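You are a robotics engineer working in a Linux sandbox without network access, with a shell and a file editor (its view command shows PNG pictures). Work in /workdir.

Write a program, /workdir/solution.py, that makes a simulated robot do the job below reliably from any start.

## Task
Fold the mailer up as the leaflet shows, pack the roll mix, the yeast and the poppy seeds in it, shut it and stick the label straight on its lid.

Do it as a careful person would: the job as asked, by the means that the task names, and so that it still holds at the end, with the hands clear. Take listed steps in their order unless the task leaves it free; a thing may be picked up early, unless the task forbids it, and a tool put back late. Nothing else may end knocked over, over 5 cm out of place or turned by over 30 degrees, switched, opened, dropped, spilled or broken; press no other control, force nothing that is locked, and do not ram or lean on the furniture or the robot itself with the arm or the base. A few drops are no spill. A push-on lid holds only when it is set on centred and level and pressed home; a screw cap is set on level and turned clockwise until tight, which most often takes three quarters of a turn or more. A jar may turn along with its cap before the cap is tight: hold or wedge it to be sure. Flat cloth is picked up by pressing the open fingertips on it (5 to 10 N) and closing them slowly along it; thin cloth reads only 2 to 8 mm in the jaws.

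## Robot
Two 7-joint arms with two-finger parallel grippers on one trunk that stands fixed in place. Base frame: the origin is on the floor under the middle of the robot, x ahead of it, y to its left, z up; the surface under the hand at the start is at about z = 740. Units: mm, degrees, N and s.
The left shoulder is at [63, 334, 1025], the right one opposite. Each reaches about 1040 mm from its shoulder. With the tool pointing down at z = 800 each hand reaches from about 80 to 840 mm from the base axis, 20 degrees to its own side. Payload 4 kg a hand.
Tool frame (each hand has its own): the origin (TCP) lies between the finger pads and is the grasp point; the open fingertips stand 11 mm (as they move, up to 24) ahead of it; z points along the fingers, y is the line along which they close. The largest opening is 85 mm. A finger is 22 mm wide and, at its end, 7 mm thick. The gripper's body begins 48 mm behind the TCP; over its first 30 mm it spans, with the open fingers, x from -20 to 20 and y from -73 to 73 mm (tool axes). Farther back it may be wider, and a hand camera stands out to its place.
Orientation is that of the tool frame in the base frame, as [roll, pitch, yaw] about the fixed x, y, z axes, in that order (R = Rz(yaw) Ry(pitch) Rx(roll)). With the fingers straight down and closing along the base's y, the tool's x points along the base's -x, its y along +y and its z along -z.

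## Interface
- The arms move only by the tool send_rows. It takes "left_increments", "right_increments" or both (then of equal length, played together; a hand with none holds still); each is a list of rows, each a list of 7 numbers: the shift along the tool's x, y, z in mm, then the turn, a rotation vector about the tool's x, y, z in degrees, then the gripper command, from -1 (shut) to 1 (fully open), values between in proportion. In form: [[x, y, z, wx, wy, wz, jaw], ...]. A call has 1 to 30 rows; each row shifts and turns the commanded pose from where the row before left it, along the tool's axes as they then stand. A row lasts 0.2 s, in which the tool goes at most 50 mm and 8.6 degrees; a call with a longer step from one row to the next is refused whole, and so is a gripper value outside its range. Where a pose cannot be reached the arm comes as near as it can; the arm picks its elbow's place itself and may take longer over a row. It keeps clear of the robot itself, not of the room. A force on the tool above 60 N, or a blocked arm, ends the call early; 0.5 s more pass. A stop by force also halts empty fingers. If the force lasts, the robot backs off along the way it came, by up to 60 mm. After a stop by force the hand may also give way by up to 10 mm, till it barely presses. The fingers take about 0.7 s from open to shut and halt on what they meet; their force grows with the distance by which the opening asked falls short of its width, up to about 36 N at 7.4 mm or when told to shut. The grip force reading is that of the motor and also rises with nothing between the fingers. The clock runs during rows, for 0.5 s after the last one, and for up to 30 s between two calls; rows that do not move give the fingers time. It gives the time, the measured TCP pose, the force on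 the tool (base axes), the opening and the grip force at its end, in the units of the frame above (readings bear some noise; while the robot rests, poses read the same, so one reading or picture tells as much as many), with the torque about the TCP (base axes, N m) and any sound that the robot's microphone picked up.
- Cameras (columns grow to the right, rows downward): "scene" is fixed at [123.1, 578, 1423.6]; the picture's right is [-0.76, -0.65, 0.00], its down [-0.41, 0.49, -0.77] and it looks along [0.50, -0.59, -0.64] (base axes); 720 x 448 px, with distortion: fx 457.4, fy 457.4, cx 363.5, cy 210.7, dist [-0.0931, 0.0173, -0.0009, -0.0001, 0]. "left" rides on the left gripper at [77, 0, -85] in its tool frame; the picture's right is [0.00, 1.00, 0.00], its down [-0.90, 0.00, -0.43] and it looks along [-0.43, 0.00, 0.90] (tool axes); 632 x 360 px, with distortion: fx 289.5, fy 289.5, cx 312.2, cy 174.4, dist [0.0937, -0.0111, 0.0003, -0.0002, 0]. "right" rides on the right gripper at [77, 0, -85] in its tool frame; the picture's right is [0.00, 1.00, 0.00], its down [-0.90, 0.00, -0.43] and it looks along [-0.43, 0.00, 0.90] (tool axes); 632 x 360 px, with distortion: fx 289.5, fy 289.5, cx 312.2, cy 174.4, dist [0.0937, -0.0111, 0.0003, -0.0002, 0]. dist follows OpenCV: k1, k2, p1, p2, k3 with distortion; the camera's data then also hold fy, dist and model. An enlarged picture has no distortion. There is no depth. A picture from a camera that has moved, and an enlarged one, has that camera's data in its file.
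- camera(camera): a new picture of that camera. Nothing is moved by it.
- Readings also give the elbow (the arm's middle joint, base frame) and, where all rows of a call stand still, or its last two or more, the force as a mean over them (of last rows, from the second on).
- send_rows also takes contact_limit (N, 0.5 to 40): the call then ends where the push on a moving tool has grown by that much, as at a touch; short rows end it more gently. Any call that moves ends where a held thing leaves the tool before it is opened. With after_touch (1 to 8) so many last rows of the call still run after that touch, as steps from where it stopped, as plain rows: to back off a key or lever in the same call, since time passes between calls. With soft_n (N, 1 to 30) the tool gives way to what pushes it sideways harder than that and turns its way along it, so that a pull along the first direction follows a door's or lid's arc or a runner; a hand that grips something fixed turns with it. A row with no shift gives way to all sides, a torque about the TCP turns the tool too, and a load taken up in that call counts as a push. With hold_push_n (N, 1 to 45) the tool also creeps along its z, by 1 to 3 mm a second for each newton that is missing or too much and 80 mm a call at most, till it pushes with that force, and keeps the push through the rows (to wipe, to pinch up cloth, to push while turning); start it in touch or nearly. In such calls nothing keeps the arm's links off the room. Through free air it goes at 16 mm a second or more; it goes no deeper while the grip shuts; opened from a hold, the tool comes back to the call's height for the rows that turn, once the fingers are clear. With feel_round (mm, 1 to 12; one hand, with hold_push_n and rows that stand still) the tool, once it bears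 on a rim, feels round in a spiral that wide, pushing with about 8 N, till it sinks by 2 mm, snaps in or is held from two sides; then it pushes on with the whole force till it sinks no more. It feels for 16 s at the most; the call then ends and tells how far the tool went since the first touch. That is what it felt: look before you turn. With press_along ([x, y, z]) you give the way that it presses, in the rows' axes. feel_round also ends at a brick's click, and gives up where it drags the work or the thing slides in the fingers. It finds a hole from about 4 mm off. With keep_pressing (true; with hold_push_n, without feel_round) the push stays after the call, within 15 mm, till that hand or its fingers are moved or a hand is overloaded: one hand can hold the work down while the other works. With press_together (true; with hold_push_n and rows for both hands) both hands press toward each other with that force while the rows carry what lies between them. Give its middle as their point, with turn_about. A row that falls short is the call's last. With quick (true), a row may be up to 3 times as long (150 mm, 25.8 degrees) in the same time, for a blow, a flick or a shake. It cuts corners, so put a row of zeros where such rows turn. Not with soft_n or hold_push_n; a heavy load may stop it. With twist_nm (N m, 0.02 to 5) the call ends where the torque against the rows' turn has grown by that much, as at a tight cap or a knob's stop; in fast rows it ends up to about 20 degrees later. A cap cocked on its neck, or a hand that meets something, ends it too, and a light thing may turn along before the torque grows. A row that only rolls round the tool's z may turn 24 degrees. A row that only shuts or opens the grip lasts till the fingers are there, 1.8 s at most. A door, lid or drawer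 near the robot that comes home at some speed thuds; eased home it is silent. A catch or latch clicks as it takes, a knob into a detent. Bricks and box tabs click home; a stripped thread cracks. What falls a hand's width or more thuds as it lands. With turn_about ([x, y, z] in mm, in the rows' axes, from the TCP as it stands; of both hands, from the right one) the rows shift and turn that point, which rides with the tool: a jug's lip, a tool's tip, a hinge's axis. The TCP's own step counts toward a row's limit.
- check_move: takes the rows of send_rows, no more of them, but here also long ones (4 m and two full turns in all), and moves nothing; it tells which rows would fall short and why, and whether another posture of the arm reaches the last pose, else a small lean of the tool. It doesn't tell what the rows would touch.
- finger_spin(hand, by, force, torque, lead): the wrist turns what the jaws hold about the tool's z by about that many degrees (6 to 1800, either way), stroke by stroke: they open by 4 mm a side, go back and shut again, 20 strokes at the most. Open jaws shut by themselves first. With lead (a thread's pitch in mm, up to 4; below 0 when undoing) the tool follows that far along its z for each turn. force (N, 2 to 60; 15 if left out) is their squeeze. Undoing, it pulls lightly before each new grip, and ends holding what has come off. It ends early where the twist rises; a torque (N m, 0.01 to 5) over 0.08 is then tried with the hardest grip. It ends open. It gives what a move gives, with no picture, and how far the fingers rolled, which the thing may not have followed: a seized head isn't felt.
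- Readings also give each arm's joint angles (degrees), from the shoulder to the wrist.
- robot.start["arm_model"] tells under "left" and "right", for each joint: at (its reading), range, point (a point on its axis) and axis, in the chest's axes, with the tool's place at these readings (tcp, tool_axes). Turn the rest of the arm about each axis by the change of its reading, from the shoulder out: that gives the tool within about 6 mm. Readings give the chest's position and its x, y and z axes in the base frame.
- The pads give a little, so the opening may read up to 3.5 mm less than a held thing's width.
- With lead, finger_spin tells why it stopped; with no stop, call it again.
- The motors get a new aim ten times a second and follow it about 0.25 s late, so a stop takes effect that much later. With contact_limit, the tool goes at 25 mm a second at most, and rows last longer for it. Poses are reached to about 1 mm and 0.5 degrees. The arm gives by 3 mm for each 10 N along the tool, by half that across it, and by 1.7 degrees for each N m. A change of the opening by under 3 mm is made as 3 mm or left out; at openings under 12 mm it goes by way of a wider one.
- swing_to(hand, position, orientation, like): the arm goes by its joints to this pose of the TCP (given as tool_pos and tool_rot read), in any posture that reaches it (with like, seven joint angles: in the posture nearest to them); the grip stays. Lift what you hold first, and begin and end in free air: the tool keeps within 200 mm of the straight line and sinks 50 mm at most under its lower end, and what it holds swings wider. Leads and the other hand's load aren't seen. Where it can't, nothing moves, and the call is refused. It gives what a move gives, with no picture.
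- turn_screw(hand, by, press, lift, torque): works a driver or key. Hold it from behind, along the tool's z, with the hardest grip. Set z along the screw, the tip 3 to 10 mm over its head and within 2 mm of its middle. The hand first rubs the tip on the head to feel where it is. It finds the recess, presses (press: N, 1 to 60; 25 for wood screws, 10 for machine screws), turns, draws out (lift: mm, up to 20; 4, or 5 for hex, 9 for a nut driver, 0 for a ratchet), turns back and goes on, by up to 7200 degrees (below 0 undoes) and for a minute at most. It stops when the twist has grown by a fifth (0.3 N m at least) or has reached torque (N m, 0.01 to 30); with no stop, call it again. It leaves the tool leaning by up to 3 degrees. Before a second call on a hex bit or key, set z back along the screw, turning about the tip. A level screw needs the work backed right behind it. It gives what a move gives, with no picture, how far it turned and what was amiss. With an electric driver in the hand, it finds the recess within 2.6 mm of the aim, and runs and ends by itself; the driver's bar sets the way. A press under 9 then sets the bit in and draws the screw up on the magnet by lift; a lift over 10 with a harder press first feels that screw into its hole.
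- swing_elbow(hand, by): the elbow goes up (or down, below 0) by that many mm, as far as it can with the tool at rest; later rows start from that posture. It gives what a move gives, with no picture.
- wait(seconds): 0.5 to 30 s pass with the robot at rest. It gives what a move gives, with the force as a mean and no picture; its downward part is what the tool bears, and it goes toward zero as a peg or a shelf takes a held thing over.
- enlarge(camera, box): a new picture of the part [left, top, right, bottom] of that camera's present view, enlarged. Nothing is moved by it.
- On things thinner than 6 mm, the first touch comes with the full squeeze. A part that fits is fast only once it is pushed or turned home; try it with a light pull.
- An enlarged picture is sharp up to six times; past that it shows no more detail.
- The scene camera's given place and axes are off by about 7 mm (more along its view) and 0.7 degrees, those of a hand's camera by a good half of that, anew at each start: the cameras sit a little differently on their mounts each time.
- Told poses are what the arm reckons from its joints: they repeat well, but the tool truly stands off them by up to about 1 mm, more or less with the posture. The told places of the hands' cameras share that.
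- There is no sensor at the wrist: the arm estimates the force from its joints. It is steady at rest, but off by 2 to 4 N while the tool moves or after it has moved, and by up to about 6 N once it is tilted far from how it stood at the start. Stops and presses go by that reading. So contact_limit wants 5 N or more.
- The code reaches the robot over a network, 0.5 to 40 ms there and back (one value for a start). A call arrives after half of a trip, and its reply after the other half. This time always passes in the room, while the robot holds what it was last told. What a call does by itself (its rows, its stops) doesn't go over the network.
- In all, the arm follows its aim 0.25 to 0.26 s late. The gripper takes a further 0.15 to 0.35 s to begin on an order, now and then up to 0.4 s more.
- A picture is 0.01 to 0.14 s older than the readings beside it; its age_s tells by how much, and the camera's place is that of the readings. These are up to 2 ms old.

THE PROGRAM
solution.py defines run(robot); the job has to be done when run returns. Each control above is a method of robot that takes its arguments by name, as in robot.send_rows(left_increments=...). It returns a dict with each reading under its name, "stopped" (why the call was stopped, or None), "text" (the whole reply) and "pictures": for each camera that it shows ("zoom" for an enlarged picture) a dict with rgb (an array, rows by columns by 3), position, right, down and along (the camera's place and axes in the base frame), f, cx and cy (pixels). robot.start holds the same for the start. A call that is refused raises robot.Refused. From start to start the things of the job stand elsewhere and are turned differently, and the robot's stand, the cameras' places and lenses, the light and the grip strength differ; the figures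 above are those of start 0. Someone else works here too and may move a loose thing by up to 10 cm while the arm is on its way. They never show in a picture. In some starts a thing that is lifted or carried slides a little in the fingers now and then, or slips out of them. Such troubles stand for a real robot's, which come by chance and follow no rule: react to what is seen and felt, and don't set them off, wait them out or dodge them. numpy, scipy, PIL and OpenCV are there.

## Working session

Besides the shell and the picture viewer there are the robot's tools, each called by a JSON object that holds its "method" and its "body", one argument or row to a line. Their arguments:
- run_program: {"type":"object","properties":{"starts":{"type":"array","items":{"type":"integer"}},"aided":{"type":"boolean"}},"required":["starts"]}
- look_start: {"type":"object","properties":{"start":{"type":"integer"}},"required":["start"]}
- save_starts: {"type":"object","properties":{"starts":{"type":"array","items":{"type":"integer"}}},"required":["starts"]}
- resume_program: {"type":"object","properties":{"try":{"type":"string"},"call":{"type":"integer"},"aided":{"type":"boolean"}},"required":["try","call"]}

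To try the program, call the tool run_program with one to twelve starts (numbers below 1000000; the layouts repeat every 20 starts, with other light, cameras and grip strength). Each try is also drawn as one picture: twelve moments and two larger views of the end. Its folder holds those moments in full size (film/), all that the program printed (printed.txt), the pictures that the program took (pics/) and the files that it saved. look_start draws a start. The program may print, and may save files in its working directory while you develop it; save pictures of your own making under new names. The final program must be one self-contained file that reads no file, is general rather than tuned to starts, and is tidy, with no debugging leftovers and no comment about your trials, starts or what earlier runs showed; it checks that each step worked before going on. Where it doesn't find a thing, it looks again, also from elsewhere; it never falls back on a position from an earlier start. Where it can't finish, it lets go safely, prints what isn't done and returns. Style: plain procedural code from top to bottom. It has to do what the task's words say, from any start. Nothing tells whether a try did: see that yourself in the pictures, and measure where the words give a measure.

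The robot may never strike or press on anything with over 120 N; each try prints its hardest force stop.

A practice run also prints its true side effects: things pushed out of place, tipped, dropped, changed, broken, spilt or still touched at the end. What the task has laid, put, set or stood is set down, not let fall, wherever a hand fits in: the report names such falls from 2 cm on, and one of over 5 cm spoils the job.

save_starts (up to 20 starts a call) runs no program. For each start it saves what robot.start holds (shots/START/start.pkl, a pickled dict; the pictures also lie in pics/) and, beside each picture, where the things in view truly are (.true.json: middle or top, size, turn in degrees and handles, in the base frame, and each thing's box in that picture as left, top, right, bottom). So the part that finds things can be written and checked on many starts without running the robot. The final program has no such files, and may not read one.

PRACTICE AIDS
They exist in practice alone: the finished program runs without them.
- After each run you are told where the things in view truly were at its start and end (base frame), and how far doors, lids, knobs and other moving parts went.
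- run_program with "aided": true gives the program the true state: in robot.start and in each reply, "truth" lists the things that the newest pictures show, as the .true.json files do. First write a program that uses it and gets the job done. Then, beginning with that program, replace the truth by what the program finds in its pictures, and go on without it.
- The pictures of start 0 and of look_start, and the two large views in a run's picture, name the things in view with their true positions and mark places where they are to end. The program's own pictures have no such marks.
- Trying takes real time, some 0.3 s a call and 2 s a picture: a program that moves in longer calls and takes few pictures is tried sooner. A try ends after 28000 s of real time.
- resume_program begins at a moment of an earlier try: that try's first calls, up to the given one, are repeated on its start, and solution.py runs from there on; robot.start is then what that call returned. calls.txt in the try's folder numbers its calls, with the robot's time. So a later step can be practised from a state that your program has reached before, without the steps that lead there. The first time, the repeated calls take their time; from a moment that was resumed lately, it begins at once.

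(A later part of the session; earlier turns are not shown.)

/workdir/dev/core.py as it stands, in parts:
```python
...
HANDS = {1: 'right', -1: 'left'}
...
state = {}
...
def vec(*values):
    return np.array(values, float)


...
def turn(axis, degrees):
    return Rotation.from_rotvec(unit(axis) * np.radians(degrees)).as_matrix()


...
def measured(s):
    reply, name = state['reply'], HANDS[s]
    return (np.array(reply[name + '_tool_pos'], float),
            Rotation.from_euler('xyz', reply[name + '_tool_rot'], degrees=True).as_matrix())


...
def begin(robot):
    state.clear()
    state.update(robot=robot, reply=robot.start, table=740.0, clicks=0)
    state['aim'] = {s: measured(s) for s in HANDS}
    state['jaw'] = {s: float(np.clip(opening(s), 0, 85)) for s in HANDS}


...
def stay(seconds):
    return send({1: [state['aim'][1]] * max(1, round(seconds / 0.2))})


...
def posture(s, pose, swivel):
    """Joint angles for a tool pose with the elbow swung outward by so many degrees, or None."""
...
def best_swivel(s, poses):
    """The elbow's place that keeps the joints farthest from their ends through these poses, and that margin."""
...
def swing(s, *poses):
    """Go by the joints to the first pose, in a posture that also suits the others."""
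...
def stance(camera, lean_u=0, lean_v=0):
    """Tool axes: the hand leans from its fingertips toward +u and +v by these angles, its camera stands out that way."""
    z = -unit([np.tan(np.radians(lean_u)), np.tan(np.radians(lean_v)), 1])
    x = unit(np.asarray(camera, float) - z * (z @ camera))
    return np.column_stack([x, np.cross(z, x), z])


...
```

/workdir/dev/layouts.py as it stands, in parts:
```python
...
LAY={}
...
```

```bash
cd /workdir && cat dev/fold.py dev/pack.py dev/shut.py dev/label.py dev/e1.py dev/e1_full.py
```

```text
# ---------------------------------------------------------------- folding

def mailer_pose():
    return vec(*state['origin'][:2], np.degrees(np.arctan2(state['frame'][1, 0], state['frame'][0, 0])))


def slide_mailer(goal):
    """Slide and turn the flat blank under the fingertips of both hands."""
    start = mailer_pose()
    points = {s: vec(128 * s, 0, 0) for s in HANDS}
    downs = {s: at(points[s] + Z * 7, stance([0, -1, 0])) for s in HANDS}
    for s in HANDS:
        prepare(s, 0, downs[s])
    move_both({s: [above(downs[s], 120), downs[s]] for s in HANDS})
    press_down(10, 1, -1)
    log('pressed')
    offsets = {s: state['aim'][s][0] - to_world(points[s]) for s in HANDS}
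    ways = {s: [] for s in HANDS}
    for k in np.linspace(0.2, 1, 5):
        set_mailer(*(start + (goal - start) * k))
        for s in HANDS:
            ways[s].append((to_world(points[s]) + offsets[s], state['aim'][s][1]))
    move_both(ways, step=12)
    log('slid')
    rise(150, 1, -1)


def move_in_frame(s, by, **options):
    return shift(s, state['frame'] @ np.asarray(by, float), **options)


def hold(s, point, axes, width=0, newtons=40):
    """Hold the card down with the fingertips of one hand."""
    down = at(point, axes, width)
    low = 6 + 11 * abs(axes[2, 0]) + (7 + width / 2) * abs(axes[2, 1])
    state['jaw'][s] = width
    move(s, above(down, 140), above(down, low))
    press_down(newtons, s)


def lift_flap(s, hinge, inward, camera, length, preloads):
    """Raise a flat flap by the friction of a pad on its edge, while the other hand holds the blank, and pinch it upright."""
    hinge, inward = np.asarray(hinge, float), np.asarray(inward, float)

    def pad(out, height, width=85):
        return at(hinge - inward * out + Z * height, stance(camera, *(-2.5 * inward[:2])), width, pad=inward)

    state['jaw'][s] = 85
    for preload in preloads:
        move(s, pad(length + 10, 90), pad(length + 10, 15))
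        move(s, pad(length + 8, -1.5), step=8)
        move(s, pad(length - 4, -1.5), step=4)
        short = (state['aim'][s][0] - measured(s)[0]) @ state['frame'] @ inward - 4
        move_in_frame(-s, -inward * preload * 0.6, step=4)
        move(s, pad(length + short - preload, -1.5), step=4)
        free = push(s)
        move(s, *[pad(short + (length - preload) * cos(a), (length - preload * 0.6) * sin(a) - 1 + min(a / 5, 3))
                  for a in range(6, 67, 6)], step=8)
        raised = push(s) @ unit(inward - Z) > 4
        log(f'flap {short:.1f} {free}')
        move(s, pad(length + 14, 56), step=15)
        move_in_frame(-s, inward * preload * 0.6, step=4)
        if raised:
            break
    else:
        raise Failed('a flap does not come up')
    state['jaw'][s] = 36
    move(s, pad(length + 14, 56, 36))
    stay(0.4)
    move(s, *[pad(out, height, 36) for out, height in ((length + 14, 14), (length - 10, 14), (length - 22, 22), (length - 35, 29), (10, 31))], step=10)
    log('up80')
    state['jaw'][s] = 0
    stay(0.4)
    move(s, at(hinge + Z * 30, stance(camera)), step=4)
    stay(0.8)
    log('pinched')
    print(opening(s))


def lift_front_wall():
    holding = stance(X, 25, 0)
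    prepare(-1, 85, at([-28, -80, 0], stance(-X)))
    prepare(1, 0, at([35, 15, 0], holding))
    hold(1, [35, 15, 0], holding, newtons=42)
    true_mailer()
    lift_flap(-1, [-28, -59, 0], Y, -X, 57, (13, 15, 17, 17))


def break_back_crease():
    """With the back wall held flat, tip the base up by the pinched front wall."""
    def tipped(angle):
        lean = angle / 3
        return at([-28, 59 - 118 * cos(angle) + 30 * sin(lean), 118 * sin(angle) + 30 * cos(lean)], stance(-X, 0, lean))

    rise(100, 1)
    hold(1, [35, 100, 0], stance(X, 25, 0))
    move(-1, *[tipped(a) for a in range(6, 61, 6)], step=14)
    stay(8)
    move(-1, *[tipped(a) for a in range(54, 29, -6)], step=14)
    rise(150, 1)
    move(-1, *[tipped(a) for a in range(24, -1, -6)], step=14)
    hold(1, [190, 0, 0], stance(X, 8, 0), 85)
    log('side held')


def press_over(s, pressing):
    """Press a wall far over and keep it there, making up for the arm's give, until its crease has set."""
    beyond = 0
    for angle in [140, 144, 148, 151, 154] + [155] * 6:
        position, axes = pressing(angle)
        onward = unit(pressing(angle + 1)[0] - position)
        move(s, (position + onward * beyond, axes), step=5)
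        stay(0.4)
        beyond = np.clip(beyond + 0.8 * (position - measured(s)[0]) @ onward, 0, 16)
        if angle in (148, 154): log(f'over{angle} {beyond:.1f}')
    log(f'over {beyond:.1f}')


def crease_back_wall():
    def behind(angle, r=48, lean=10, u=-30):
        axes, normal = stance(Y, -lean, 0), vec(0, -sin(angle), cos(angle))
        x, y, z = axes.T @ normal
        gap = 1.5 + 11 * abs(x) + 7 * abs(y) + max(0, -z * 28)
        return at(vec(u, 59 + r * cos(angle), 1.5 + r * sin(angle)) - normal * gap, axes)

    set_jaw(-1, 30)
    rise(150, -1)
    true_mailer()
    beside = behind(20, 188, 45, -110)
    over = [behind(a, 188, 45, -62) for a in range(20, 131, 10)] + [behind(134, 140, 35, -62), behind(136, 90, 20, -45), behind(137)]
    prepare(-1, 0, beside, *over[::2])
    move(-1, above(beside, 120), beside, *over, step=25)
    press_over(-1, behind)
    move(-1, *over[:4:-1], behind(70, 188, 45, -170), step=25)
    log('free')


def crease_front_wall():
    def face(angle, r=44):
        return at([-28, -59 - r * cos(angle) - 1.5 * sin(angle), 1.5 + r * sin(angle) - 1.5 * cos(angle)], axes, lead=Y)

    axes = stance(-X, 0, 0)
    over = [at([-28, -105, 22], axes, lead=Y)] + [face(a) for a in range(75, 136, 15)]
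    prepare(-1, 0, *over)
    true_mailer()
    move(-1, at([-28, -130, 120], axes), at([-28, -130, 22], axes))
    move(-1, *over, step=12)
    press_over(-1, face)
    move(-1, *over[:0:-1], at([-28, -100, 44], axes), step=12)
    rise(150, -1)
    log('free')


def fold_ears(s):
    """Wipe the two ears of one side round their creases, well past square, since they spring back."""
    def wiper(end, angle, clear=0):
        dodge = np.interp(angle, [40, 100], [0, 1]) * (end > 0)
        axes = stance(vec(s * cos(60 * dodge), -sin(60 * dodge), 0), (30 - 10 * dodge) * s, np.interp(angle, [0, 50], [0, -14]) * (end > 0))
        along, outward = vec(s * cos(angle), -end * sin(angle), 0), vec(s * sin(angle), end * cos(angle), 0)
        x, y, _ = axes.T @ outward
        radius, height = np.interp(angle, [0, 60], [46, 42]), np.interp(angle, [60, 100], [30, 22])
        return at(vec(95 * s, 60 * end, height) + along * radius + outward * (1.5 + 11 * abs(x) + 8 * abs(y) + clear), axes)

    prepare(s, 0, wiper(1, -45), wiper(1, 125), wiper(-1, 125))
    for end in (1, -1):
        first = at([125 * s, 125 * end, 30], stance(X * s, 30 * s, 0))
        aside = at([165 * s, 125 * end, 160], stance(X * s, 30 * s, 0))
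        move(s, aside, first)
        log('ear start', HANDS[s], 'scene')
        move(s, *[wiper(end, a) for a in range(-35, 126, 10)], step=10)
        log('ear', HANDS[s], 'scene')
        stay(6)
        move(s, *[wiper(end, a) for a in range(120, 49, -10)], step=14)
        move(s, wiper(end, 40, 10), at([170 * s, 50 * end, 50], stance(X * s, 30 * s, 0)), at([180 * s, 50 * end, 160], stance(X * s, 30 * s, 0)))
        log('ear free', HANDS[s], 'scene')


def left_ears():
    true_mailer()
    fold_ears(-1)


def right_ears():
    hold(-1, [-45, 0, 0], stance(-X, -15, 0))
    rise(150, 1)
    true_mailer()
    fold_ears(1)


def raise_side_wall(s):
    """Lift the side's outer strip, pinch it and draw the whole side upright by it."""
    axes = stance(-Y)

    def drawn(angle):
        return at([s * (98 + 62 * cos(angle)), 0, 30 + 59 * sin(angle)], axes)

    prepare(s, 85, at([220 * s, 0, 0], axes), drawn(90), at([95 * s, 30, 12], stance(-Y, 0, -40)))
    true_mailer()
    lift_flap(s, [160 * s, 0, 0], -X * s, -Y, 58.3, (10, 13, 15, 15))
    move(s, *[drawn(a) for a in range(12, 93, 10)], step=12)
    stay(5)
    log('held')
    set_jaw(s, 30)
    rise(160, s)
    log('free', HANDS[s], 'scene')


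def nudge_walls(s):
    """Push the front wall and the lid upright, so that the ears stand low enough for the side to roll over them."""
    axes = stance(-Y)
    state['jaw'][s] = 0
    move(s, at([65 * s, -105, 160], axes), at([65 * s, -105, 45], axes))
    move(s, at([65 * s, -55, 45], axes, lead=Y), step=10)
    move(s, at([65 * s, -95, 45], axes), at([65 * s, -95, 120], axes), at([60 * s, -10, 255], axes),
         at([55 * s, 140, 255], axes), at([55 * s, 140, 200], axes))
    move(s, at([55 * s, 44, 200], axes, lead=-Y), step=15)
    log('back', HANDS[s], 'scene')
    move(s, at([55 * s, 100, 200], axes), at([55 * s, 100, 255], axes), at([150 * s, 0, 255], axes))


def roll_side_wall(s):
    """Roll the inner wall over with one finger while the other one comes down outside the outer wall."""
    axes = stance(-Y)
    state['jaw'][s] = 48
    move(s, at([175 * s, 0, 150], axes, 48, pad=X * s), at([175 * s, 0, 92], axes, 48, pad=X * s))
    move(s, *[at([u * s, 0, z], axes, 48, pad=X * s) for u, z in ((125, 96), (95, 96), (75, 88), (64, 76), (58, 64), (56, 54))], step=10)
    log('roll', HANDS[s], 'scene')
    for gap, height in ((42, 45), (34, 37), (24, 30), (14, 27)):
        state['jaw'][s] = gap
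        move(s, at([102 * s, 0, height], axes, gap, pad=-X * s), step=3)
        log(f'gap{gap} {opening(s)}', HANDS[s], 'scene')


def click_side_wall(s):
    """Lean the hand along the wall, which the jaws guide, until its palm presses the wall's top and the tabs snap into their slots."""
    axes = stance(-Y, 0, -40)
    move(s, at([95 * s, 30, 22], axes), step=8, angle=6)
    log('leant', HANDS[s], 'scene')
    before, free = state['clicks'], force(s)
    for gap in (9, 8, 9.5, 6.5):
        set_jaw(s, gap)
        for height in (15, 10, 6, 2, -2, -6):
            move(s, at([95 * s, 30, height], axes), step=2.5)
            log(f'down{height} {opening(s)}', HANDS[s], 'scene')
            if (force(s) - free)[2] > (26 if state['clicks'] >= before + 2 else 36):
                break
        if state['clicks'] >= before + 2:
            break
        state['jaw'][s] = 14
        move(s, at([95 * s, 30, 17], axes), step=5)
    else:
        raise Failed('the tabs of a side wall do not snap into their slots')
    state['jaw'][s] = 24
    move(s, at([95 * s, 30, 20], axes), step=5)
    move(s, at([95 * s, 0, 110], stance(-Y, 0, -20)))
    log('up', HANDS[s], 'scene', snap=True)


def right_wall():
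    raise_side_wall(1)


def right_roll():
    nudge_walls(1)
    roll_side_wall(1)
    click_side_wall(1)


def left_wall():
    true_mailer()
    prepare(1, 0, at([45, 0, 0], stance(X, 15, 0)))
    rise(150, -1)
    move(-1, (park_pose(-1, None)[0], state['aim'][-1][1]))
    hold(1, [45, 0, 0], stance(X, 15, 0))
    raise_side_wall(-1)


def left_roll():
    roll_side_wall(-1)
    click_side_wall(-1)
    rise(150, 1)


# ---------------------------------------------------------------- packing

# name: width between the jaws, height, whether the jaws close along its long side, its place in the mailer
PACKS = {'roll mix': (52, 32, False, (-25, 2)), 'yeast': (60, 20, True, (22, 26)), 'poppy seeds': (60, 20, True, (22, -22))}
PITCH = 15


def find_pack(name):
    t = truth('scene', 'left')[name]
    return vec(*t['centre'][:2]), t['yaw']


def pack_grip(name, middle, heading, lift=0):
    """The hand's pose on a pack that lies on the table, with its camera toward a heading."""
    width, height = PACKS[name][:2]
    axes = turn(Z, heading) @ stance(X, PITCH, 0)
    return vec(*middle, state['table'] + height - 12 + lift) - axes @ spot(axes, width), axes


def put_in(name):
    width, height, lengthwise, (u, v) = PACKS[name]
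    middle, yaw = find_pack(name)
    true_mailer()
    home = mailer_pose()[2] - 90

    def carry(heading):
        lies = to_mailer(vec(*middle, 0))
        aside, beside, laid = (to_world(p)[:2] for p in ([min(lies[0], -250), lies[1], 0], [-250, v, 0], [u, v, 0]))
        return ([pack_grip(name, middle, heading, 80), pack_grip(name, aside, heading, 80)]
                + [pack_grip(name, aside + (beside - aside) * k, heading + (home - heading) * k, 80) for k in np.linspace(0.2, 1, 5)]
                + [pack_grip(name, laid, home, 80)])

    headings = home + wrap(yaw + 90 * lengthwise - home, 180) + vec(-180, 0, 180)
    heading = max(headings, key=lambda h: min(20, best_swivel(-1, [pack_grip(name, middle, h)] + carry(h))[1]) - abs(h - home) / 20)
    way = carry(heading)
    prepare(-1, 85, pack_grip(name, middle, heading), *way)
    move(-1, pack_grip(name, middle, heading, 200), pack_grip(name, middle, heading, 40))
    move(-1, pack_grip(name, middle, heading), step=15)
    set_jaw(-1, width - 3)
    print(name, heading, opening(-1), state['reply']['left_grip_force'])
    move(-1, pack_grip(name, middle, heading, 10), step=5)
    if not move(-1, *way, step=30, carrying=True):
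        print(truth('left')[name], opening(-1))
        set_jaw(-1, 85)
        return put_in(name)
    move(-1, above(way[-1], -55), step=15)
    move(-1, above(way[-1], -79), step=5, contact_limit=6)
    log('laid')
    set_jaw(-1, width + 6)
    rise(60, -1)
    if name == 'roll mix':
        axes = stance(-Y, 0, -PITCH)
        state['jaw'][-1] = 0
        move(-1, at([22, 2, 60], axes))
        move(-1, at([22, 2, 16], axes), at([-14.5, 2, 16], axes), at([0, 2, 16], axes), step=10)
    rise(120, -1)
    move_in_frame(-1, -X * 200)
    T = log('packed', 'scene', 'left', snap=True)
    print(to_mailer(np.array(T[name]['centre'])), T[name]['yaw'], T[name]['tilt'])


def pack_all():
    move(1, (park_pose(1, None)[0], state['aim'][1][1]))
    for name in PACKS:
        put_in(name)


# ---------------------------------------------------------------- shutting

def steady(s):
    """Hold the tray down by the top of a side wall, outside the lid's way."""
    axes = stance(X * s, 20 * s, 0)
    down = at([93 * s, -16, 63.8], axes, 62, lead=-X * s)
    prepare(s, 62, down)
    true_mailer()
    down = at([93 * s, -16, 63.8], axes, 62, lead=-X * s)
    move(s, above(down, 130), above(down, 6))
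    press_down(30, s)


def fold_wing(s):
    """Wipe a wing of the upright lid round its crease and squeeze it against the lid."""
    axes = stance(X * s, 55 * s, 0)

    def pad(u, v, z=112, width=42):
        return at([u * s, v, z], axes, width, pad=Y, lead=-X * s)

    wipe = [pad(87 + 40 * cos(a) + 1.5 * sin(a), 66 - 40 * sin(a) + 1.5 * cos(a)) for a in range(-15, 91, 15)]
    prepare(s, 42, wipe[0], pad(56, 33))
    move(s, pad(190, 78, 180), pad(160, 78))
    move(s, *wipe, step=10)
    log('wing90', HANDS[s], 'scene')
    move(s, pad(75, 28), pad(64, 32.5), pad(56, 33), step=8)
    log('wing140', HANDS[s], 'scene')
    state['jaw'][s] = 13
    move(s, pad(56, 47.5, width=13), step=5)
    stay(8)
    log(f'squeezed {opening(s)}', HANDS[s], 'scene')
    set_jaw(s, 42)
    move(s, pad(64, 32.5), pad(75, 28), pad(100, 26), pad(150, 26, 170), step=14)
    log('wing free', HANDS[s], 'scene', snap=True)


def crease_tuck():
    """Pinch the tuck flap and bend it forward, but not so far that it loses its spring."""
    def pinch(angle, u=52):
        tuck, lid = angle * 7 / 8, -angle / 8
        return at([u, 59 - 114.7 * sin(lid) - 28 * sin(tuck), 59.7 + 114.7 * cos(lid) + 28 * cos(tuck)],
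                  turn(X, tuck) @ stance(X, 78, 0))

    state['jaw'][1] = 36
    move(1, pinch(0, 130), pinch(0), step=20)
    set_jaw(1, 0)
    log(f'tuck pinched {opening(1)}', 'right', 'scene')
    move(1, *[pinch(a) for a in range(8, 73, 8)], step=10)
    stay(6)
    log('tuck bent', 'right', 'scene', snap=True)
    move(1, *[pinch(a) for a in range(64, 39, -8)], step=10)
    set_jaw(1, 24)
    move(1, pinch(40, 150), step=20)
    log('tuck free', 'right', 'scene')


def shut_lid():
    """One finger brings the lid down while the other one pushes the tuck flap in behind the front wall."""
    axes = stance(X, 0, -18)

    def on_lid(angle, out):
        return at([0, 59 - out * sin(angle) + 1.5 * cos(angle), 59.7 + out * cos(angle) + 1.5 * sin(angle)], axes, 76, pad=-Y)

    def front(v, z, width=76):
        return at([0, v, z], axes, width, pad=Y)

    state['jaw'][1] = 76
    move(1, at([150, 60, 260], axes), above(on_lid(-14, 110), 90))
    move(1, on_lid(-14, 110), *[on_lid(a, np.interp(a, [0, 30, 72], [110, 100, 88])) for a in range(0, 73, 8)], step=14)
    log('lid down', 'right', 'scene', snap=True)
    for v in (-98, -88, -78, -68, -58, -48):
        move(1, front(v, 64.5), step=5)
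        log(f'in{v}', 'right', 'scene')
    for width in (68, 60, 50):
        state['jaw'][1] = width
        move(1, front(-48, 64.5, width), step=1)
        log(f'w{width}', 'right', 'scene')
    shot('entered')
    move(1, front(-72, 64.5, 50), front(-74, 52, 50), step=5)
    log('nearly', 'right', 'scene')
    move(1, front(-74, 42, 50), step=3)
    log('home', 'right', 'scene')
    stay(8)
    rise(120, 1)
    log('let go', 'right', 'scene', snap=True)
    rise(150, -1)
    stay(10)
    log('alone', 'right', 'scene', snap=True)


def left_wing():
    steady(1)
    log('steady')
    fold_wing(-1)


def right_wing():
    rise(190, 1)
    steady(-1)
    log('steady')
    fold_wing(1)


# ---------------------------------------------------------------- the label

def label_grip(heading, pitch=6):
    """Tool axes in the label's frame for a level pinch that comes from its front right."""
    z = vec(0, cos(pitch), -sin(pitch))
    return turn(Z, heading) @ np.column_stack([X, np.cross(z, X), z])


def peek(tag, point, size=110):
    r = state['robot'].camera(camera='left'); p = r['pictures']['left']
    T = {t['name']: t for t in r['truth']}; T.update(truth('right'))
    t = T.get('label', {}); print(tag, to_mailer(np.array(t.get('centre'))), t.get('yaw'), t.get('tilt'), t.get('foot_top_z'), opening(1), force(1))
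    from PIL import Image
    state['n'] = state.get('n', 0) + 1
    Image.fromarray(p['rgb']).save(f"s{state['n']:02d}_{tag}.png")


def push_box_back():
    park(1)
    true_mailer()
    axes = stance(-Y, 0, -8)
    way = max(0, 560 - state['origin'][0])
    prepare(-1, 85, at([0, -95, 25], axes))
    move(-1, at([0, -95, 130], axes), at([0, -95, 25], axes))
    move(-1, at([0, -60.5 + way, 25], axes, lead=Y), step=15)
    move(-1, at([0, -95 + way, 25], axes), at([0, -95 + way, 130], axes))
    log('pushed')


def take_label():
    t = truth('scene', 'right')['label']; true_mailer()
    R = turn(Z, t['yaw']); c = np.array(t['centre'])
    state['grip'] = g = label_grip(65); w = R @ g
    def pose(u, v, z):
        return c + R @ vec(u, v, z) - w @ spot(w, 0), w
    rise(250, 1)
    park(-1)
    state['jaw'][1] = 26
    swing(1, pose(42, -90, 150), pose(30, -41, 0))
    move(1, pose(42, -80, 0))
    move(1, pose(30, -41, -1), step=10)
    set_jaw(1, 0)
    move(1, pose(30, -41, 90), step=5)


def view_label():
    g = state['grip']
    def held(u, v, z, pitch=0):
        return at([22 + 30 + u, 2 - 41 + v, 61.5 + z], turn(np.cross(Z, g[:, 2]), pitch) @ g)
    state['jaw'][-1] = 0
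    axes = stance(X, -50, 0)
    watch = at([-70, 0, 110], axes)
    swing(-1, above(watch, 130), watch)
    move(-1, watch)
    move(1, held(-6, 9, 100), step=15, angle=4)
    stay(1)
    peek('hang', None)
    for u, v, z, p in ((-6, 9, 60, 0), (-6, 9, 45, 0), (-4, 6, 35, 3), (-2, 4, 25, 6), (-1, 2, 15, 9), (-1, 1, 10, 10)):
        move(1, held(u, v, z, p), step=3)
        stay(0.4)
        peek(f'z{z}', None)
    axes = stance(X, -20, 0)
    move(-1, at([22, 2, 90], axes), at([22, 2, 70], axes))
    press_down(12, -1)
    peek('pressed', None)
    set_jaw(1, 16)
    peek('opened', None)
    for d in (6, 15, 40):
        move(1, held(d * 0.9, -d * 0.42, 16, 10), step=3)
        peek(f'out{d}', None)
    move(1, held(80, -40, 120))
    move(-1, at([22, 2, 90], axes), watch)
    peek('end', None)

def setup():
    true_mailer()
    slide_mailer(vec(410, 70, -88))
    true_mailer()
def run(robot): dev_run(robot, [setup, lift_front_wall, break_back_crease, crease_back_wall, crease_front_wall, left_ears, right_ears, right_wall, right_roll, left_wall, left_roll, pack_all, left_wing, right_wing, crease_tuck, shut_lid, push_box_back, take_label, view_label])

def setup():
    true_mailer()
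    slide_mailer(vec(410, 70, -88))
    true_mailer()
def run(robot): dev_run(robot, [setup, lift_front_wall, break_back_crease, crease_back_wall, crease_front_wall, left_ears, right_ears, right_wall, right_roll, left_wall, left_roll, pack_all, left_wing, right_wing, crease_tuck, shut_lid, view_label])
```

```bash
cd /workdir && cat dev/model.py dev/layouts.py dev/top.py dev/mont.py; python3 - <<'P'
exec(open('dev/layouts.py').read())
import json
print(list(LAY[0].keys()))
for s in range(20):
    L=LAY[s]
    def f(n):
        t=L.get(n)
        if t is None: return n+':-'
        c=t.get('centre') or t.get('top'); return f"{c[0]:.0f},{c[1]:.0f},{t.get('yaw',0):.0f}"
    print(s,' | '.join(f(n) for n in L if 'now' not in L[n]))
P
```

```text
# offline collision / reach checks
import sys; sys.path.insert(0,'/workdir/dev')
exec(open('/workdir/dev/core.py').read())
np.set_printoptions(suppress=True, linewidth=200, precision=1)
def mirror(p): return [(-u,v) for u,v in p]
PAN={'base':(None,None,None,[(-98,-59),(98,-59),(98,59),(-98,59)]),
 'FW':('base',(0,-59),-X,[(-95,-59),(95,-59),(95,-116),(-95,-116)]),
 'BW':('base',(0,59),X,[(-95,59),(95,59),(95,117),(-95,117)]),
 'L':('BW',(0,117),X,[(-87,117),(87,117),(87,231.7),(-87,231.7)]),
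 'TF':('L',(0,231.7),X,[(-82,231.7),(82,231.7),(82,268),(70,283),(-70,283),(-82,268)])}
for s,n in((1,'R'),(-1,'L')):
    m=(lambda p:p) if s>0 else mirror
    PAN[n+'FE']=('FW',(95*s,0),-Y*s,m([(95,-62),(149.5,-62),(149.5,-100),(124,-113.5),(95,-115)]))
    PAN[n+'BE']=('BW',(95*s,0),-Y*s,m([(95,62),(149.5,62),(149.5,100),(124,113.5),(95,115)]))
    PAN[n+'LW']=('L',(87*s,0),-Y*s,m([(87,121),(103,128),(118,141),(129,155),(135,169),(135,208),(87,225)]))
    PAN[n+'OW']=('base',(98*s,0),-Y*s,m([(98,-60),(156.4,-60),(156.4,60),(98,60)]))
    PAN[n+'WT']=(n+'OW',(156.4*s,0),-Y*s,m([(156.4,-56),(163.2,-56),(163.2,56),(156.4,56)]))
    PAN[n+'IW']=(n+'WT',(163.2*s,0),-Y*s,m([(163.2,-56),(218.3,-53),(218.3,53),(163.2,56)]))
def frames(A):
    F={}
    for n,(par,h,ax,poly) in PAN.items():
        if par is None: F[n]=(np.eye(3),vec(0,0,1.5)); continue
        R,t=F[par]; r=turn(ax,A.get(n,0)); h=vec(*h,0); F[n]=(R@r,t+R@(h-r@h))
    return F
def box(x0,x1,y0,y1,z0,z1,d=4):
    g=np.stack(np.meshgrid(*[np.linspace(a,b,max(2,int((b-a)/d)+1)) for a,b in((x0,x1),(y0,y1),(z0,z1))]),-1).reshape(-1,3)
    return g[(np.isclose(g,[x0,y0,z0])|np.isclose(g,[x1,y1,z1])).any(1)]
def cyl(r,z0,z1): 
    a=np.linspace(0,6.28,40); return np.array([(r*np.cos(t),r*np.sin(t),z) for z in np.arange(z0,z1+1,6) for t in a])
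def hand(w):
    t=tip_length(w); h=w/2; P={}
    P['finger']=np.vstack([box(-11,11,h,h+7,t-6,t,2),box(-11,11,h,h+12.5,t-39,t-6,3)]); 
    k=[]
    for z in np.arange(t-44,-83,-4):
        y=np.interp(z,[-82,-62,t-44],[45+w*.2,60+13*w/85,h+28]); k.append(box(-19,19,0 if z<-48 else max(0,h-5),y,z,z+.1))
    P['knuckle']=np.vstack(k)
    for n in('finger','knuckle'): P[n]=np.vstack([P[n],P[n]*[1,-1,1]])
    P['body']=np.vstack([box(-30,30,-37,37,-100,-82),cyl(37,-132,-100),cyl(46,-330,-132)])
    P['cam']=box(37,97,-22,22,-113,-82); P['box']=box(-53,-32,-18,18,-118,-82); P['hump']=box(30,80,-48,48,-175,-132,6)
    return P
_H={}
def cloud(pose,w):
    if w not in _H: _H[w]=hand(w)
    return {n:(p@pose[1].T+pose[0]-state['origin'])@state['frame'] for n,p in _H[w].items()}
def polydist(q,poly):
    poly=np.array(poly,float); a=poly; b=np.roll(poly,-1,0); e=b-a
    t=np.clip(((q[:,None]-a)*e).sum(-1)/(e*e).sum(-1),0,1); d=np.linalg.norm(q[:,None]-a-t[...,None]*e,axis=-1).min(1)
    c=e[:,0]*(q[:,None,1]-a[:,1])-e[:,1]*(q[:,None,0]-a[:,0])
    return np.where((c>=0).all(1)|(c<=0).all(1),0,d)
def clear(pose,w,A,skip=(),within=8):
    out=[]; F=frames(A)
    for part,p in cloud(pose,w).items():
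        if p[:,2].min()<within and (part,'table') not in skip: out.append((round(p[:,2].min()),part,'table'))
        for n,(R,t) in F.items():
            if (part,n) in skip: continue
            q=(p-t)@R; q=q[abs(q[:,2])<within+2]
            if len(q):
                d=np.hypot(polydist(q[:,:2],PAN[n][3]),np.maximum(abs(q[:,2])-1.5,0)).min()
                if d<within: out.append((round(d),part,n))
    return ' '.join(f'{p}/{n}:{d}' for d,p,n in sorted(out))
def low(pose,w,z=80):
    p=np.vstack(list(cloud(pose,w).values())); p=p[p[:,2]<z]
    return (p[:,:2].min(0).round(),p[:,:2].max(0).round()) if len(p) else None
def apart(a,wa,b,wb):
    from scipy.spatial import cKDTree
    return round(cKDTree(np.vstack(list(cloud(a,wa).values()))).query(np.vstack(list(cloud(b,wb).values())))[0].min())
state['table']=740.; set_mailer(450,80,-90)
PLACES=[(400,-40),(400,160),(490,-40),(490,160),(440,60)]
def reach(s,make):
    out=[]
    for p in PLACES:
        set_mailer(*p,-90); sw,m=best_swivel(s,make()); out.append(f'{m:.0f}@{sw}')
    return ' '.join(out)
import json,glob
LAY={}
for s in range(20):
    T={}
    for f in glob.glob(f'/workdir/shots/{s}/**/*.true.json',recursive=True):
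        d=json.load(open(f))
        for t in (d if isinstance(d,list) else d.get('things',d)): T[t['name']]=t
    LAY[s]=T
import sys,json,glob,pickle,numpy as np,cv2
# rectified top view of the start pictures (table plane)
def rect(p,z=740,x0=200,x1=1000,y0=-600,y1=700,k=2.5):
    xs=np.arange(x1,x0,-k); ys=np.arange(y1,y0,-k)
    P=np.stack(np.broadcast_arrays(xs[:,None],ys[None,:],z),-1)-np.array(p['position'])
    Z=P@np.array(p['along']); a=(P@np.array(p['right']))/Z; b=(P@np.array(p['down']))/Z
    d=p.get('dist',[0]*5); r2=a*a+b*b; f=1+d[0]*r2+d[1]*r2*r2
    u=p['cx']+p['f']*a*f; v=p['cy']+p['f']*b*f
    bad=(Z<=0)|(r2>2); u[bad]=-1
    return cv2.remap(p['rgb'],u.astype('f4'),v.astype('f4'),cv2.INTER_LINEAR)
if __name__=='__main__':
    ims=[]
    for s in sys.argv[1:]:
        S=pickle.load(open(f'shots/{s}/start.pkl','rb'))
        im=rect(S['pictures']['scene'],k=3.7).copy()
        for x in (300,400,500,800,900): cv2.line(im,(0,int((1000-x)/3.7)),(12,int((1000-x)/3.7)),(255,0,0))
        cv2.putText(im,s,(20,15),0,.5,(255,0,0)); ims.append(im)
    while len(ims)%4: ims.append(ims[0]*0)
    cv2.imwrite('/tmp/a.png',np.vstack([np.hstack(ims[i:i+4]) for i in range(0,len(ims),4)])[...,::-1])
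import sys,glob
from PIL import Image, ImageDraw
# usage: mont.py cols width files...
cols=int(sys.argv[1]); w=int(sys.argv[2]); fs=sys.argv[3:]
ims=[Image.open(f).convert('RGB') for f in fs]
ims=[i.resize((w,int(i.height*w/i.width)),Image.LANCZOS) for i in ims]
h=max(i.height for i in ims)
W=Image.new('RGB',(w*cols,h*((len(ims)+cols-1)//cols)))
for k,i in enumerate(ims):
    ImageDraw.Draw(i).text((3,3),fs[k].split('/')[-1][:-4],fill=(255,0,0))
    W.paste(i,(w*(k%cols),h*(k//cols)))
W.save('/tmp/a.png')
['mailer', 'roll mix', 'mailer inside', 'yeast', 'poppy seeds', 'label', 'mailer right inner wall', 'mailer right wall top', 'mailer right outer wall', 'mailer right back ear', 'mailer right front ear', 'mailer left inner wall', 'mailer right lid wing', 'label feeder', 'mailer left wall top', 'mailer back wall']
0 496,42,-88 | 765,245,35 | 500,43,-88 | 458,318,-99 | 640,270,-116 | 695,-220,-124 | 724,-239,-124
1 401,103,-104 | 614,396,-65 | 405,102,-104 | 407,440,-83 | 559,270,98 | 534,-235,-78 | 569,-227,-78
2 369,-78,-85 | 643,184,33 | 373,-78,-85 | 664,74,73 | 575,279,-177 | 630,-336,-74 | 664,-326,-74
3 429,58,-78 | 552,302,164 | 433,59,-78 | 526,396,-22 | 552,485,-125 | 650,-226,-122
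4 376,89,-101 | 542,251,-22 | 380,88,-101 | 374,412,85 | 495,410,29 | 435,-354,-78
5 396,64,-116 | 624,267,134 | 400,62,-116 | 482,422,111 | 513,330,-60 | 473,-299,-87
6 412,18,-68 | 681,360,-120 | 416,20,-68 | 492,366,160 | 589,395,-76 | 507,-283,-106
7 509,-124,-95 | 707,158,92 | 513,-124,-95 | 423,126,-47 | 525,281,145 | 567,-449,-55 | 596,-429,-55
8 541,52,141 | 550,260,-107 | 539,49,141 | 423,306,62 | 513,451,-94 | 474,-325,-91 | 509,-326,-91
9 370,5,-107 | 694,278,95 | 374,4,-107 | 493,349,39 | 566,160,180 | 443,-317,-74 | 478,-307,-74
10 358,-98,-71 | 605,128,175 | 362,-96,-71 | 352,286,120 | 405,187,-3 | 549,-366,-73
11 477,66,-103 | 711,310,-15 | 481,65,-103 | 497,369,64 | 617,422,48 | 511,-204,-94 | 546,-206,-94
12 373,236,-106 | 683,452,-106 | 377,235,-106 | 511,572,-141 | 713,295,-115 | 505,-227,-64
13 517,39,-89 | 698,312,-30 | 521,39,-89 | 461,393,-4 | 612,462,-2 | 633,-195,-65 | 665,-180,-65
14 512,-156,18 | 608,203,115 | 511,-152,18 | 358,250,-129 | 554,329,77 | 448,-391,-106 | 482,-401,-106
15 541,14,-128 | 515,408,-106 | 544,12,-128 | 506,255,150 | 396,237,-56 | 644,-306,-70 | 677,-294,-70
16 467,-2,-58 | 642,319,34 | 470,0,-58 | 411,258,-2 | 495,279,-175 | 632,-314,-64 | 664,-299,-64
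17 517,136,-119 | 695,354,153 | 520,134,-119 | 446,372,118 | 540,435,178 | 746,-303,-103
18 527,25,-52 | 589,316,113 | 530,27,-52 | 478,312,-149 | 683,390,-107 | 508,-294,-111
19 467,-36,-71 | 693,252,54 | 471,-35,-71 | 496,253,176 | 422,330,132 | 653,-350,-62
```

```bash
cd /workdir && ls shots/0 shots/0/* | head -30; python3 dev/mont.py 2 720 shots/0/pics/*scene.png shots/8/pics/*scene.png shots/14/pics/*scene.png shots/12/pics/*scene.png
```

```text
shots/0/start.pkl

shots/0:
pics
start.pkl

shots/0/pics:
000_left.json
000_left.png
000_left.true.json
000_right.json
000_right.png
000_right.true.json
000_scene.json
000_scene.png
000_scene.true.json
```

View /tmp/a.png

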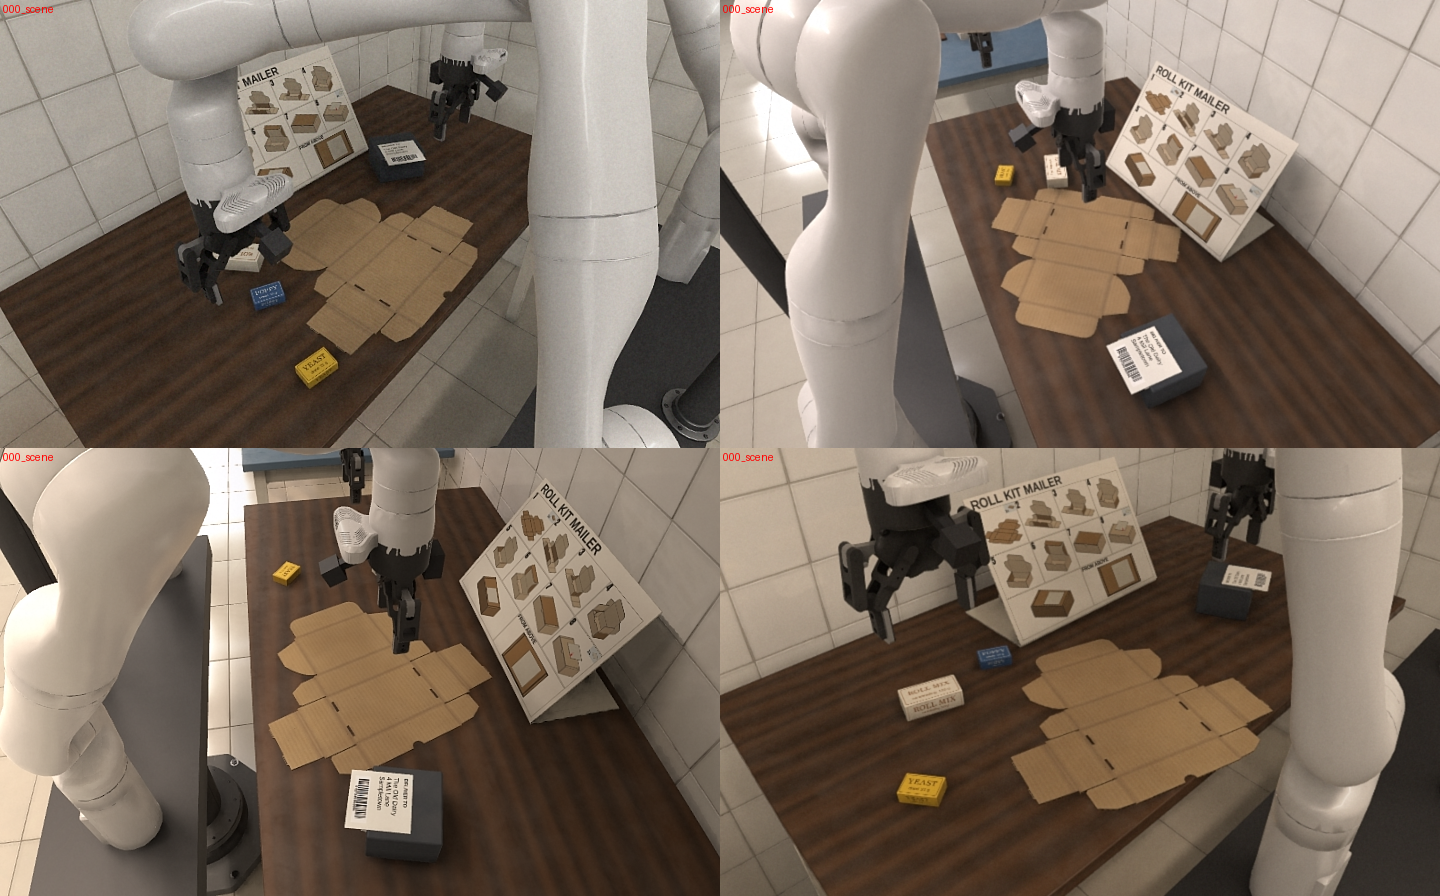

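```bash
cd /workdir && python3 dev/mont.py 3 520 shots/0/pics/*left.png shots/0/pics/*right.png shots/8/pics/*left.png shots/8/pics/*right.png shots/14/pics/*left.png shots/14/pics/*right.png shots/12/pics/*left.png shots/5/pics/*right.png shots/3/pics/*right.png; python3 - <<'P'
exec(open('dev/layouts.py').read())
for n in ('mailer','label','label feeder','roll mix','mailer right inner wall'): print(LAY[1][n])
P
ls runs/051*/ ; grep -il "someone\|nudged\|moved by" -r runs/*/*.txt | head
```

```text
{'name': 'mailer', 'centre': [401.0, 103.0, 741.0], 'size': [196.0, 118.0, 3.0], 'yaw': -104.0, 'tilt': 0, 'foot_top_z': [740.0, 743.0], 'box': [-47, -28, 127, 115]}
{'name': 'label', 'centre': [534.0, -235.0, 815.0], 'size': [95.0, 95.0, 0.0], 'yaw': -78.0, 'tilt': 0, 'foot_top_z': [814.0, 816.0]}
{'name': 'label feeder', 'centre': [569.0, -227.0, 777.0], 'size': [120.0, 118.0, 75.0], 'yaw': -78.0, 'tilt': 0, 'foot_top_z': [740.0, 815.0]}
{'name': 'roll mix', 'centre': [614.0, 396.0, 756.0], 'size': [100.0, 52.0, 32.0], 'yaw': -65.0, 'tilt': 0, 'foot_top_z': [740.0, 772.0], 'box': [247, 172, 319, 230]}
{'name': 'mailer right inner wall', 'centre': [355.0, -84.0, 741.0], 'handles': [[350.0, -104.0, 741.0]], 'moves': 'turns', 'axis': [-0.97, 0.24, 0.0], 'pivot': [362.0, -56.0, 741.0], 'now': 0.0, 'shut_open': [90.0, 0.0]}
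calls.txt
ck_end.pkl
ck_push_box_back.pkl
ck_take_label.pkl
ck_view_label.pkl
film
film.png
pics
printed.txt
s17_hang.png
s18_z60.png
s19_z45.png
s20_z35.png
s21_z25.png
s22_z15.png
s23_z10.png
s24_pressed.png
s25_opened.png
s26_out6.png
s27_out15.png
s28_out40.png
s29_end.png
solution.py
```

View /tmp/a.png

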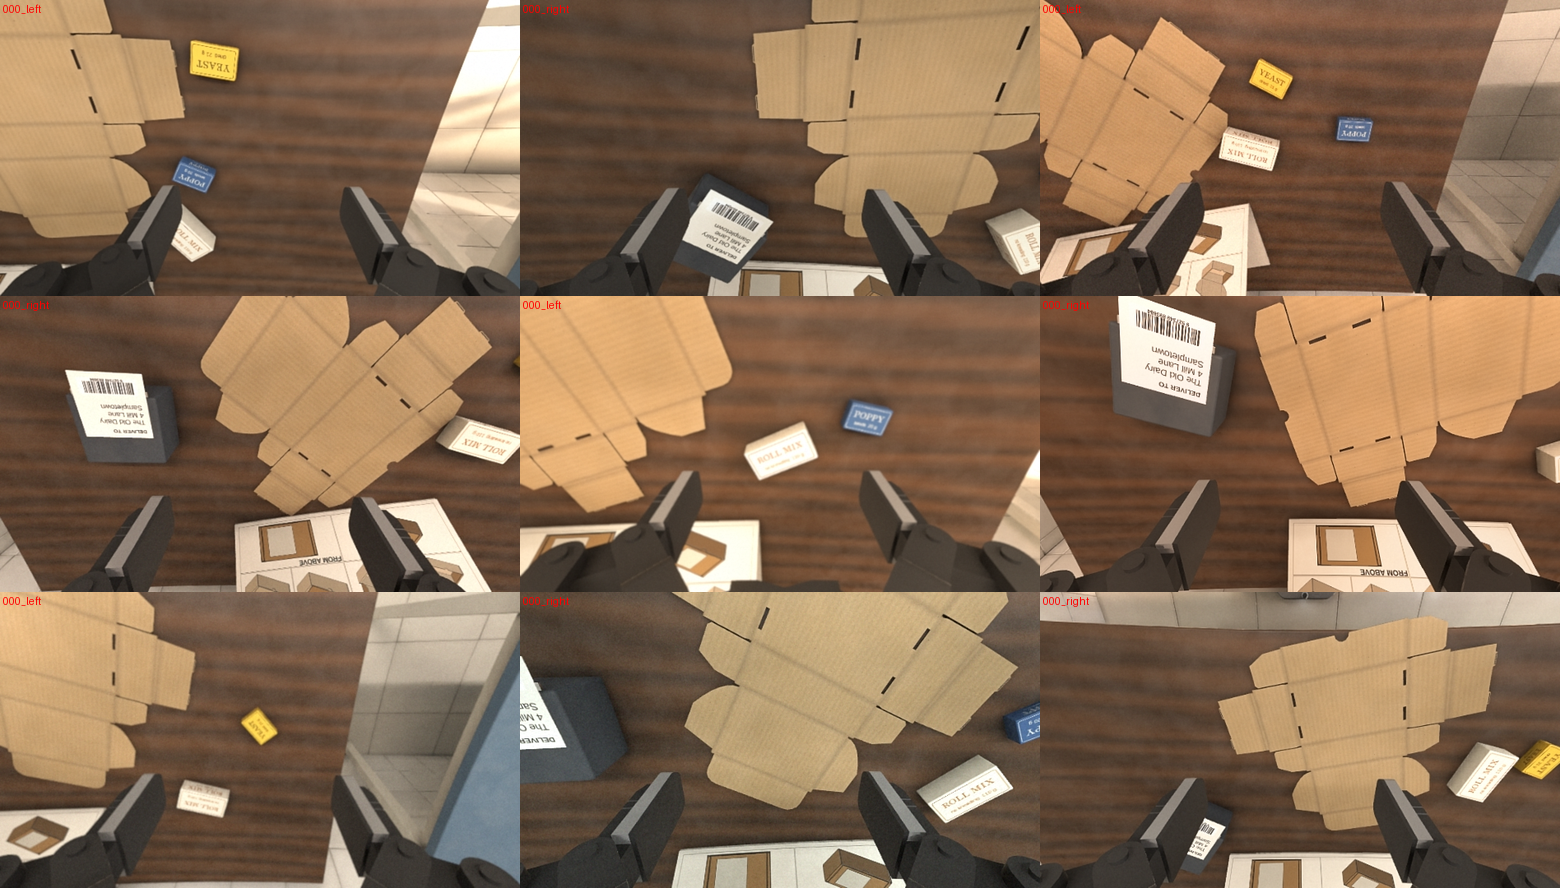

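```bash
cd /workdir && cp -r dev dev_ctx4 && cat > /tmp/sv.py <<'P'

import pickle, time
def trace(r, extra=None):
    if r['stopped'] or extra or 'reach' in r['text']: print('!', r['time'], r['stopped'], extra)
CAMERA = vec(77, 0, -85)
def viewpoint(x, y, height, heading, lean):
    axes = turn(Z, heading) @ stance(X, lean, 0)
    return vec(x, y, 740 + height) - axes @ CAMERA, axes
def run(robot):
    t0 = time.time()
    begin(robot); out = []
    def snap(tag):
        stay(0.4)
        for s, n in HANDS.items():
            r = robot.camera(camera=n); out.append((tag, s, r['pictures'][n], r.get('truth'), measured(s), state['jaw'][s]))
    views = [{-1: viewpoint(400, 380, 470, 180, -15), 1: viewpoint(400, -300, 470, 180, -15)},
             {-1: viewpoint(520, 330, 450, 90, 0), 1: viewpoint(520, -270, 450, -90, 0)},
             {-1: viewpoint(560, 230, 450, 0, -5), 1: viewpoint(560, -170, 450, 0, -5)}]
    for i, v in enumerate(views):
        for s in HANDS:
            swing(s, v[s]); print(i, s, round(state['reply']['time']))
        snap(i)
    pickle.dump(out, open('views.pkl', 'wb'))
    print('real', round(time.time() - t0), time.strftime('%T'))
P
cat dev/core.py /tmp/sv.py > solution.py; python3 - <<'P'
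exec(open('/workdir/solution.py').read())
for s,vs in {-1:[viewpoint(400, 380, 470, 180, -15),viewpoint(520, 330, 450, 90, 0),viewpoint(560, 230, 450, 0, -5)],1:[viewpoint(400, -300, 470, 180, -15),viewpoint(520, -270, 450, -90, 0),viewpoint(560, -170, 450, 0, -5)]}.items():
    for v in vs:
        sw,m=best_swivel(s,[v]); print(s,v[0].round(),sw,round(m),posture(s,v,sw).round())
P
```

```text
-1 [ 452.  380. 1108.] 30 8 [-36.  29. -53.  69.  20. 107. 167.]
-1 [ 520.  253. 1105.] 20 26 [ -14.   24.  -39.   69.   15.   91. -112.]
-1 [ 491.  230. 1099.] 20 34 [-21.  19. -51.  81.  17.  83. -29.]
1 [ 452. -300. 1108.] 20 12 [-19.  25. -38.  69.  11. 105. 163.]
1 [ 520. -193. 1105.] 20 25 [  -5.   26.  -37.   66.   15.   92. -119.]
1 [ 491. -170. 1099.] 20 33 [ -9.  21. -46.  77.  18.  84. -36.]
```

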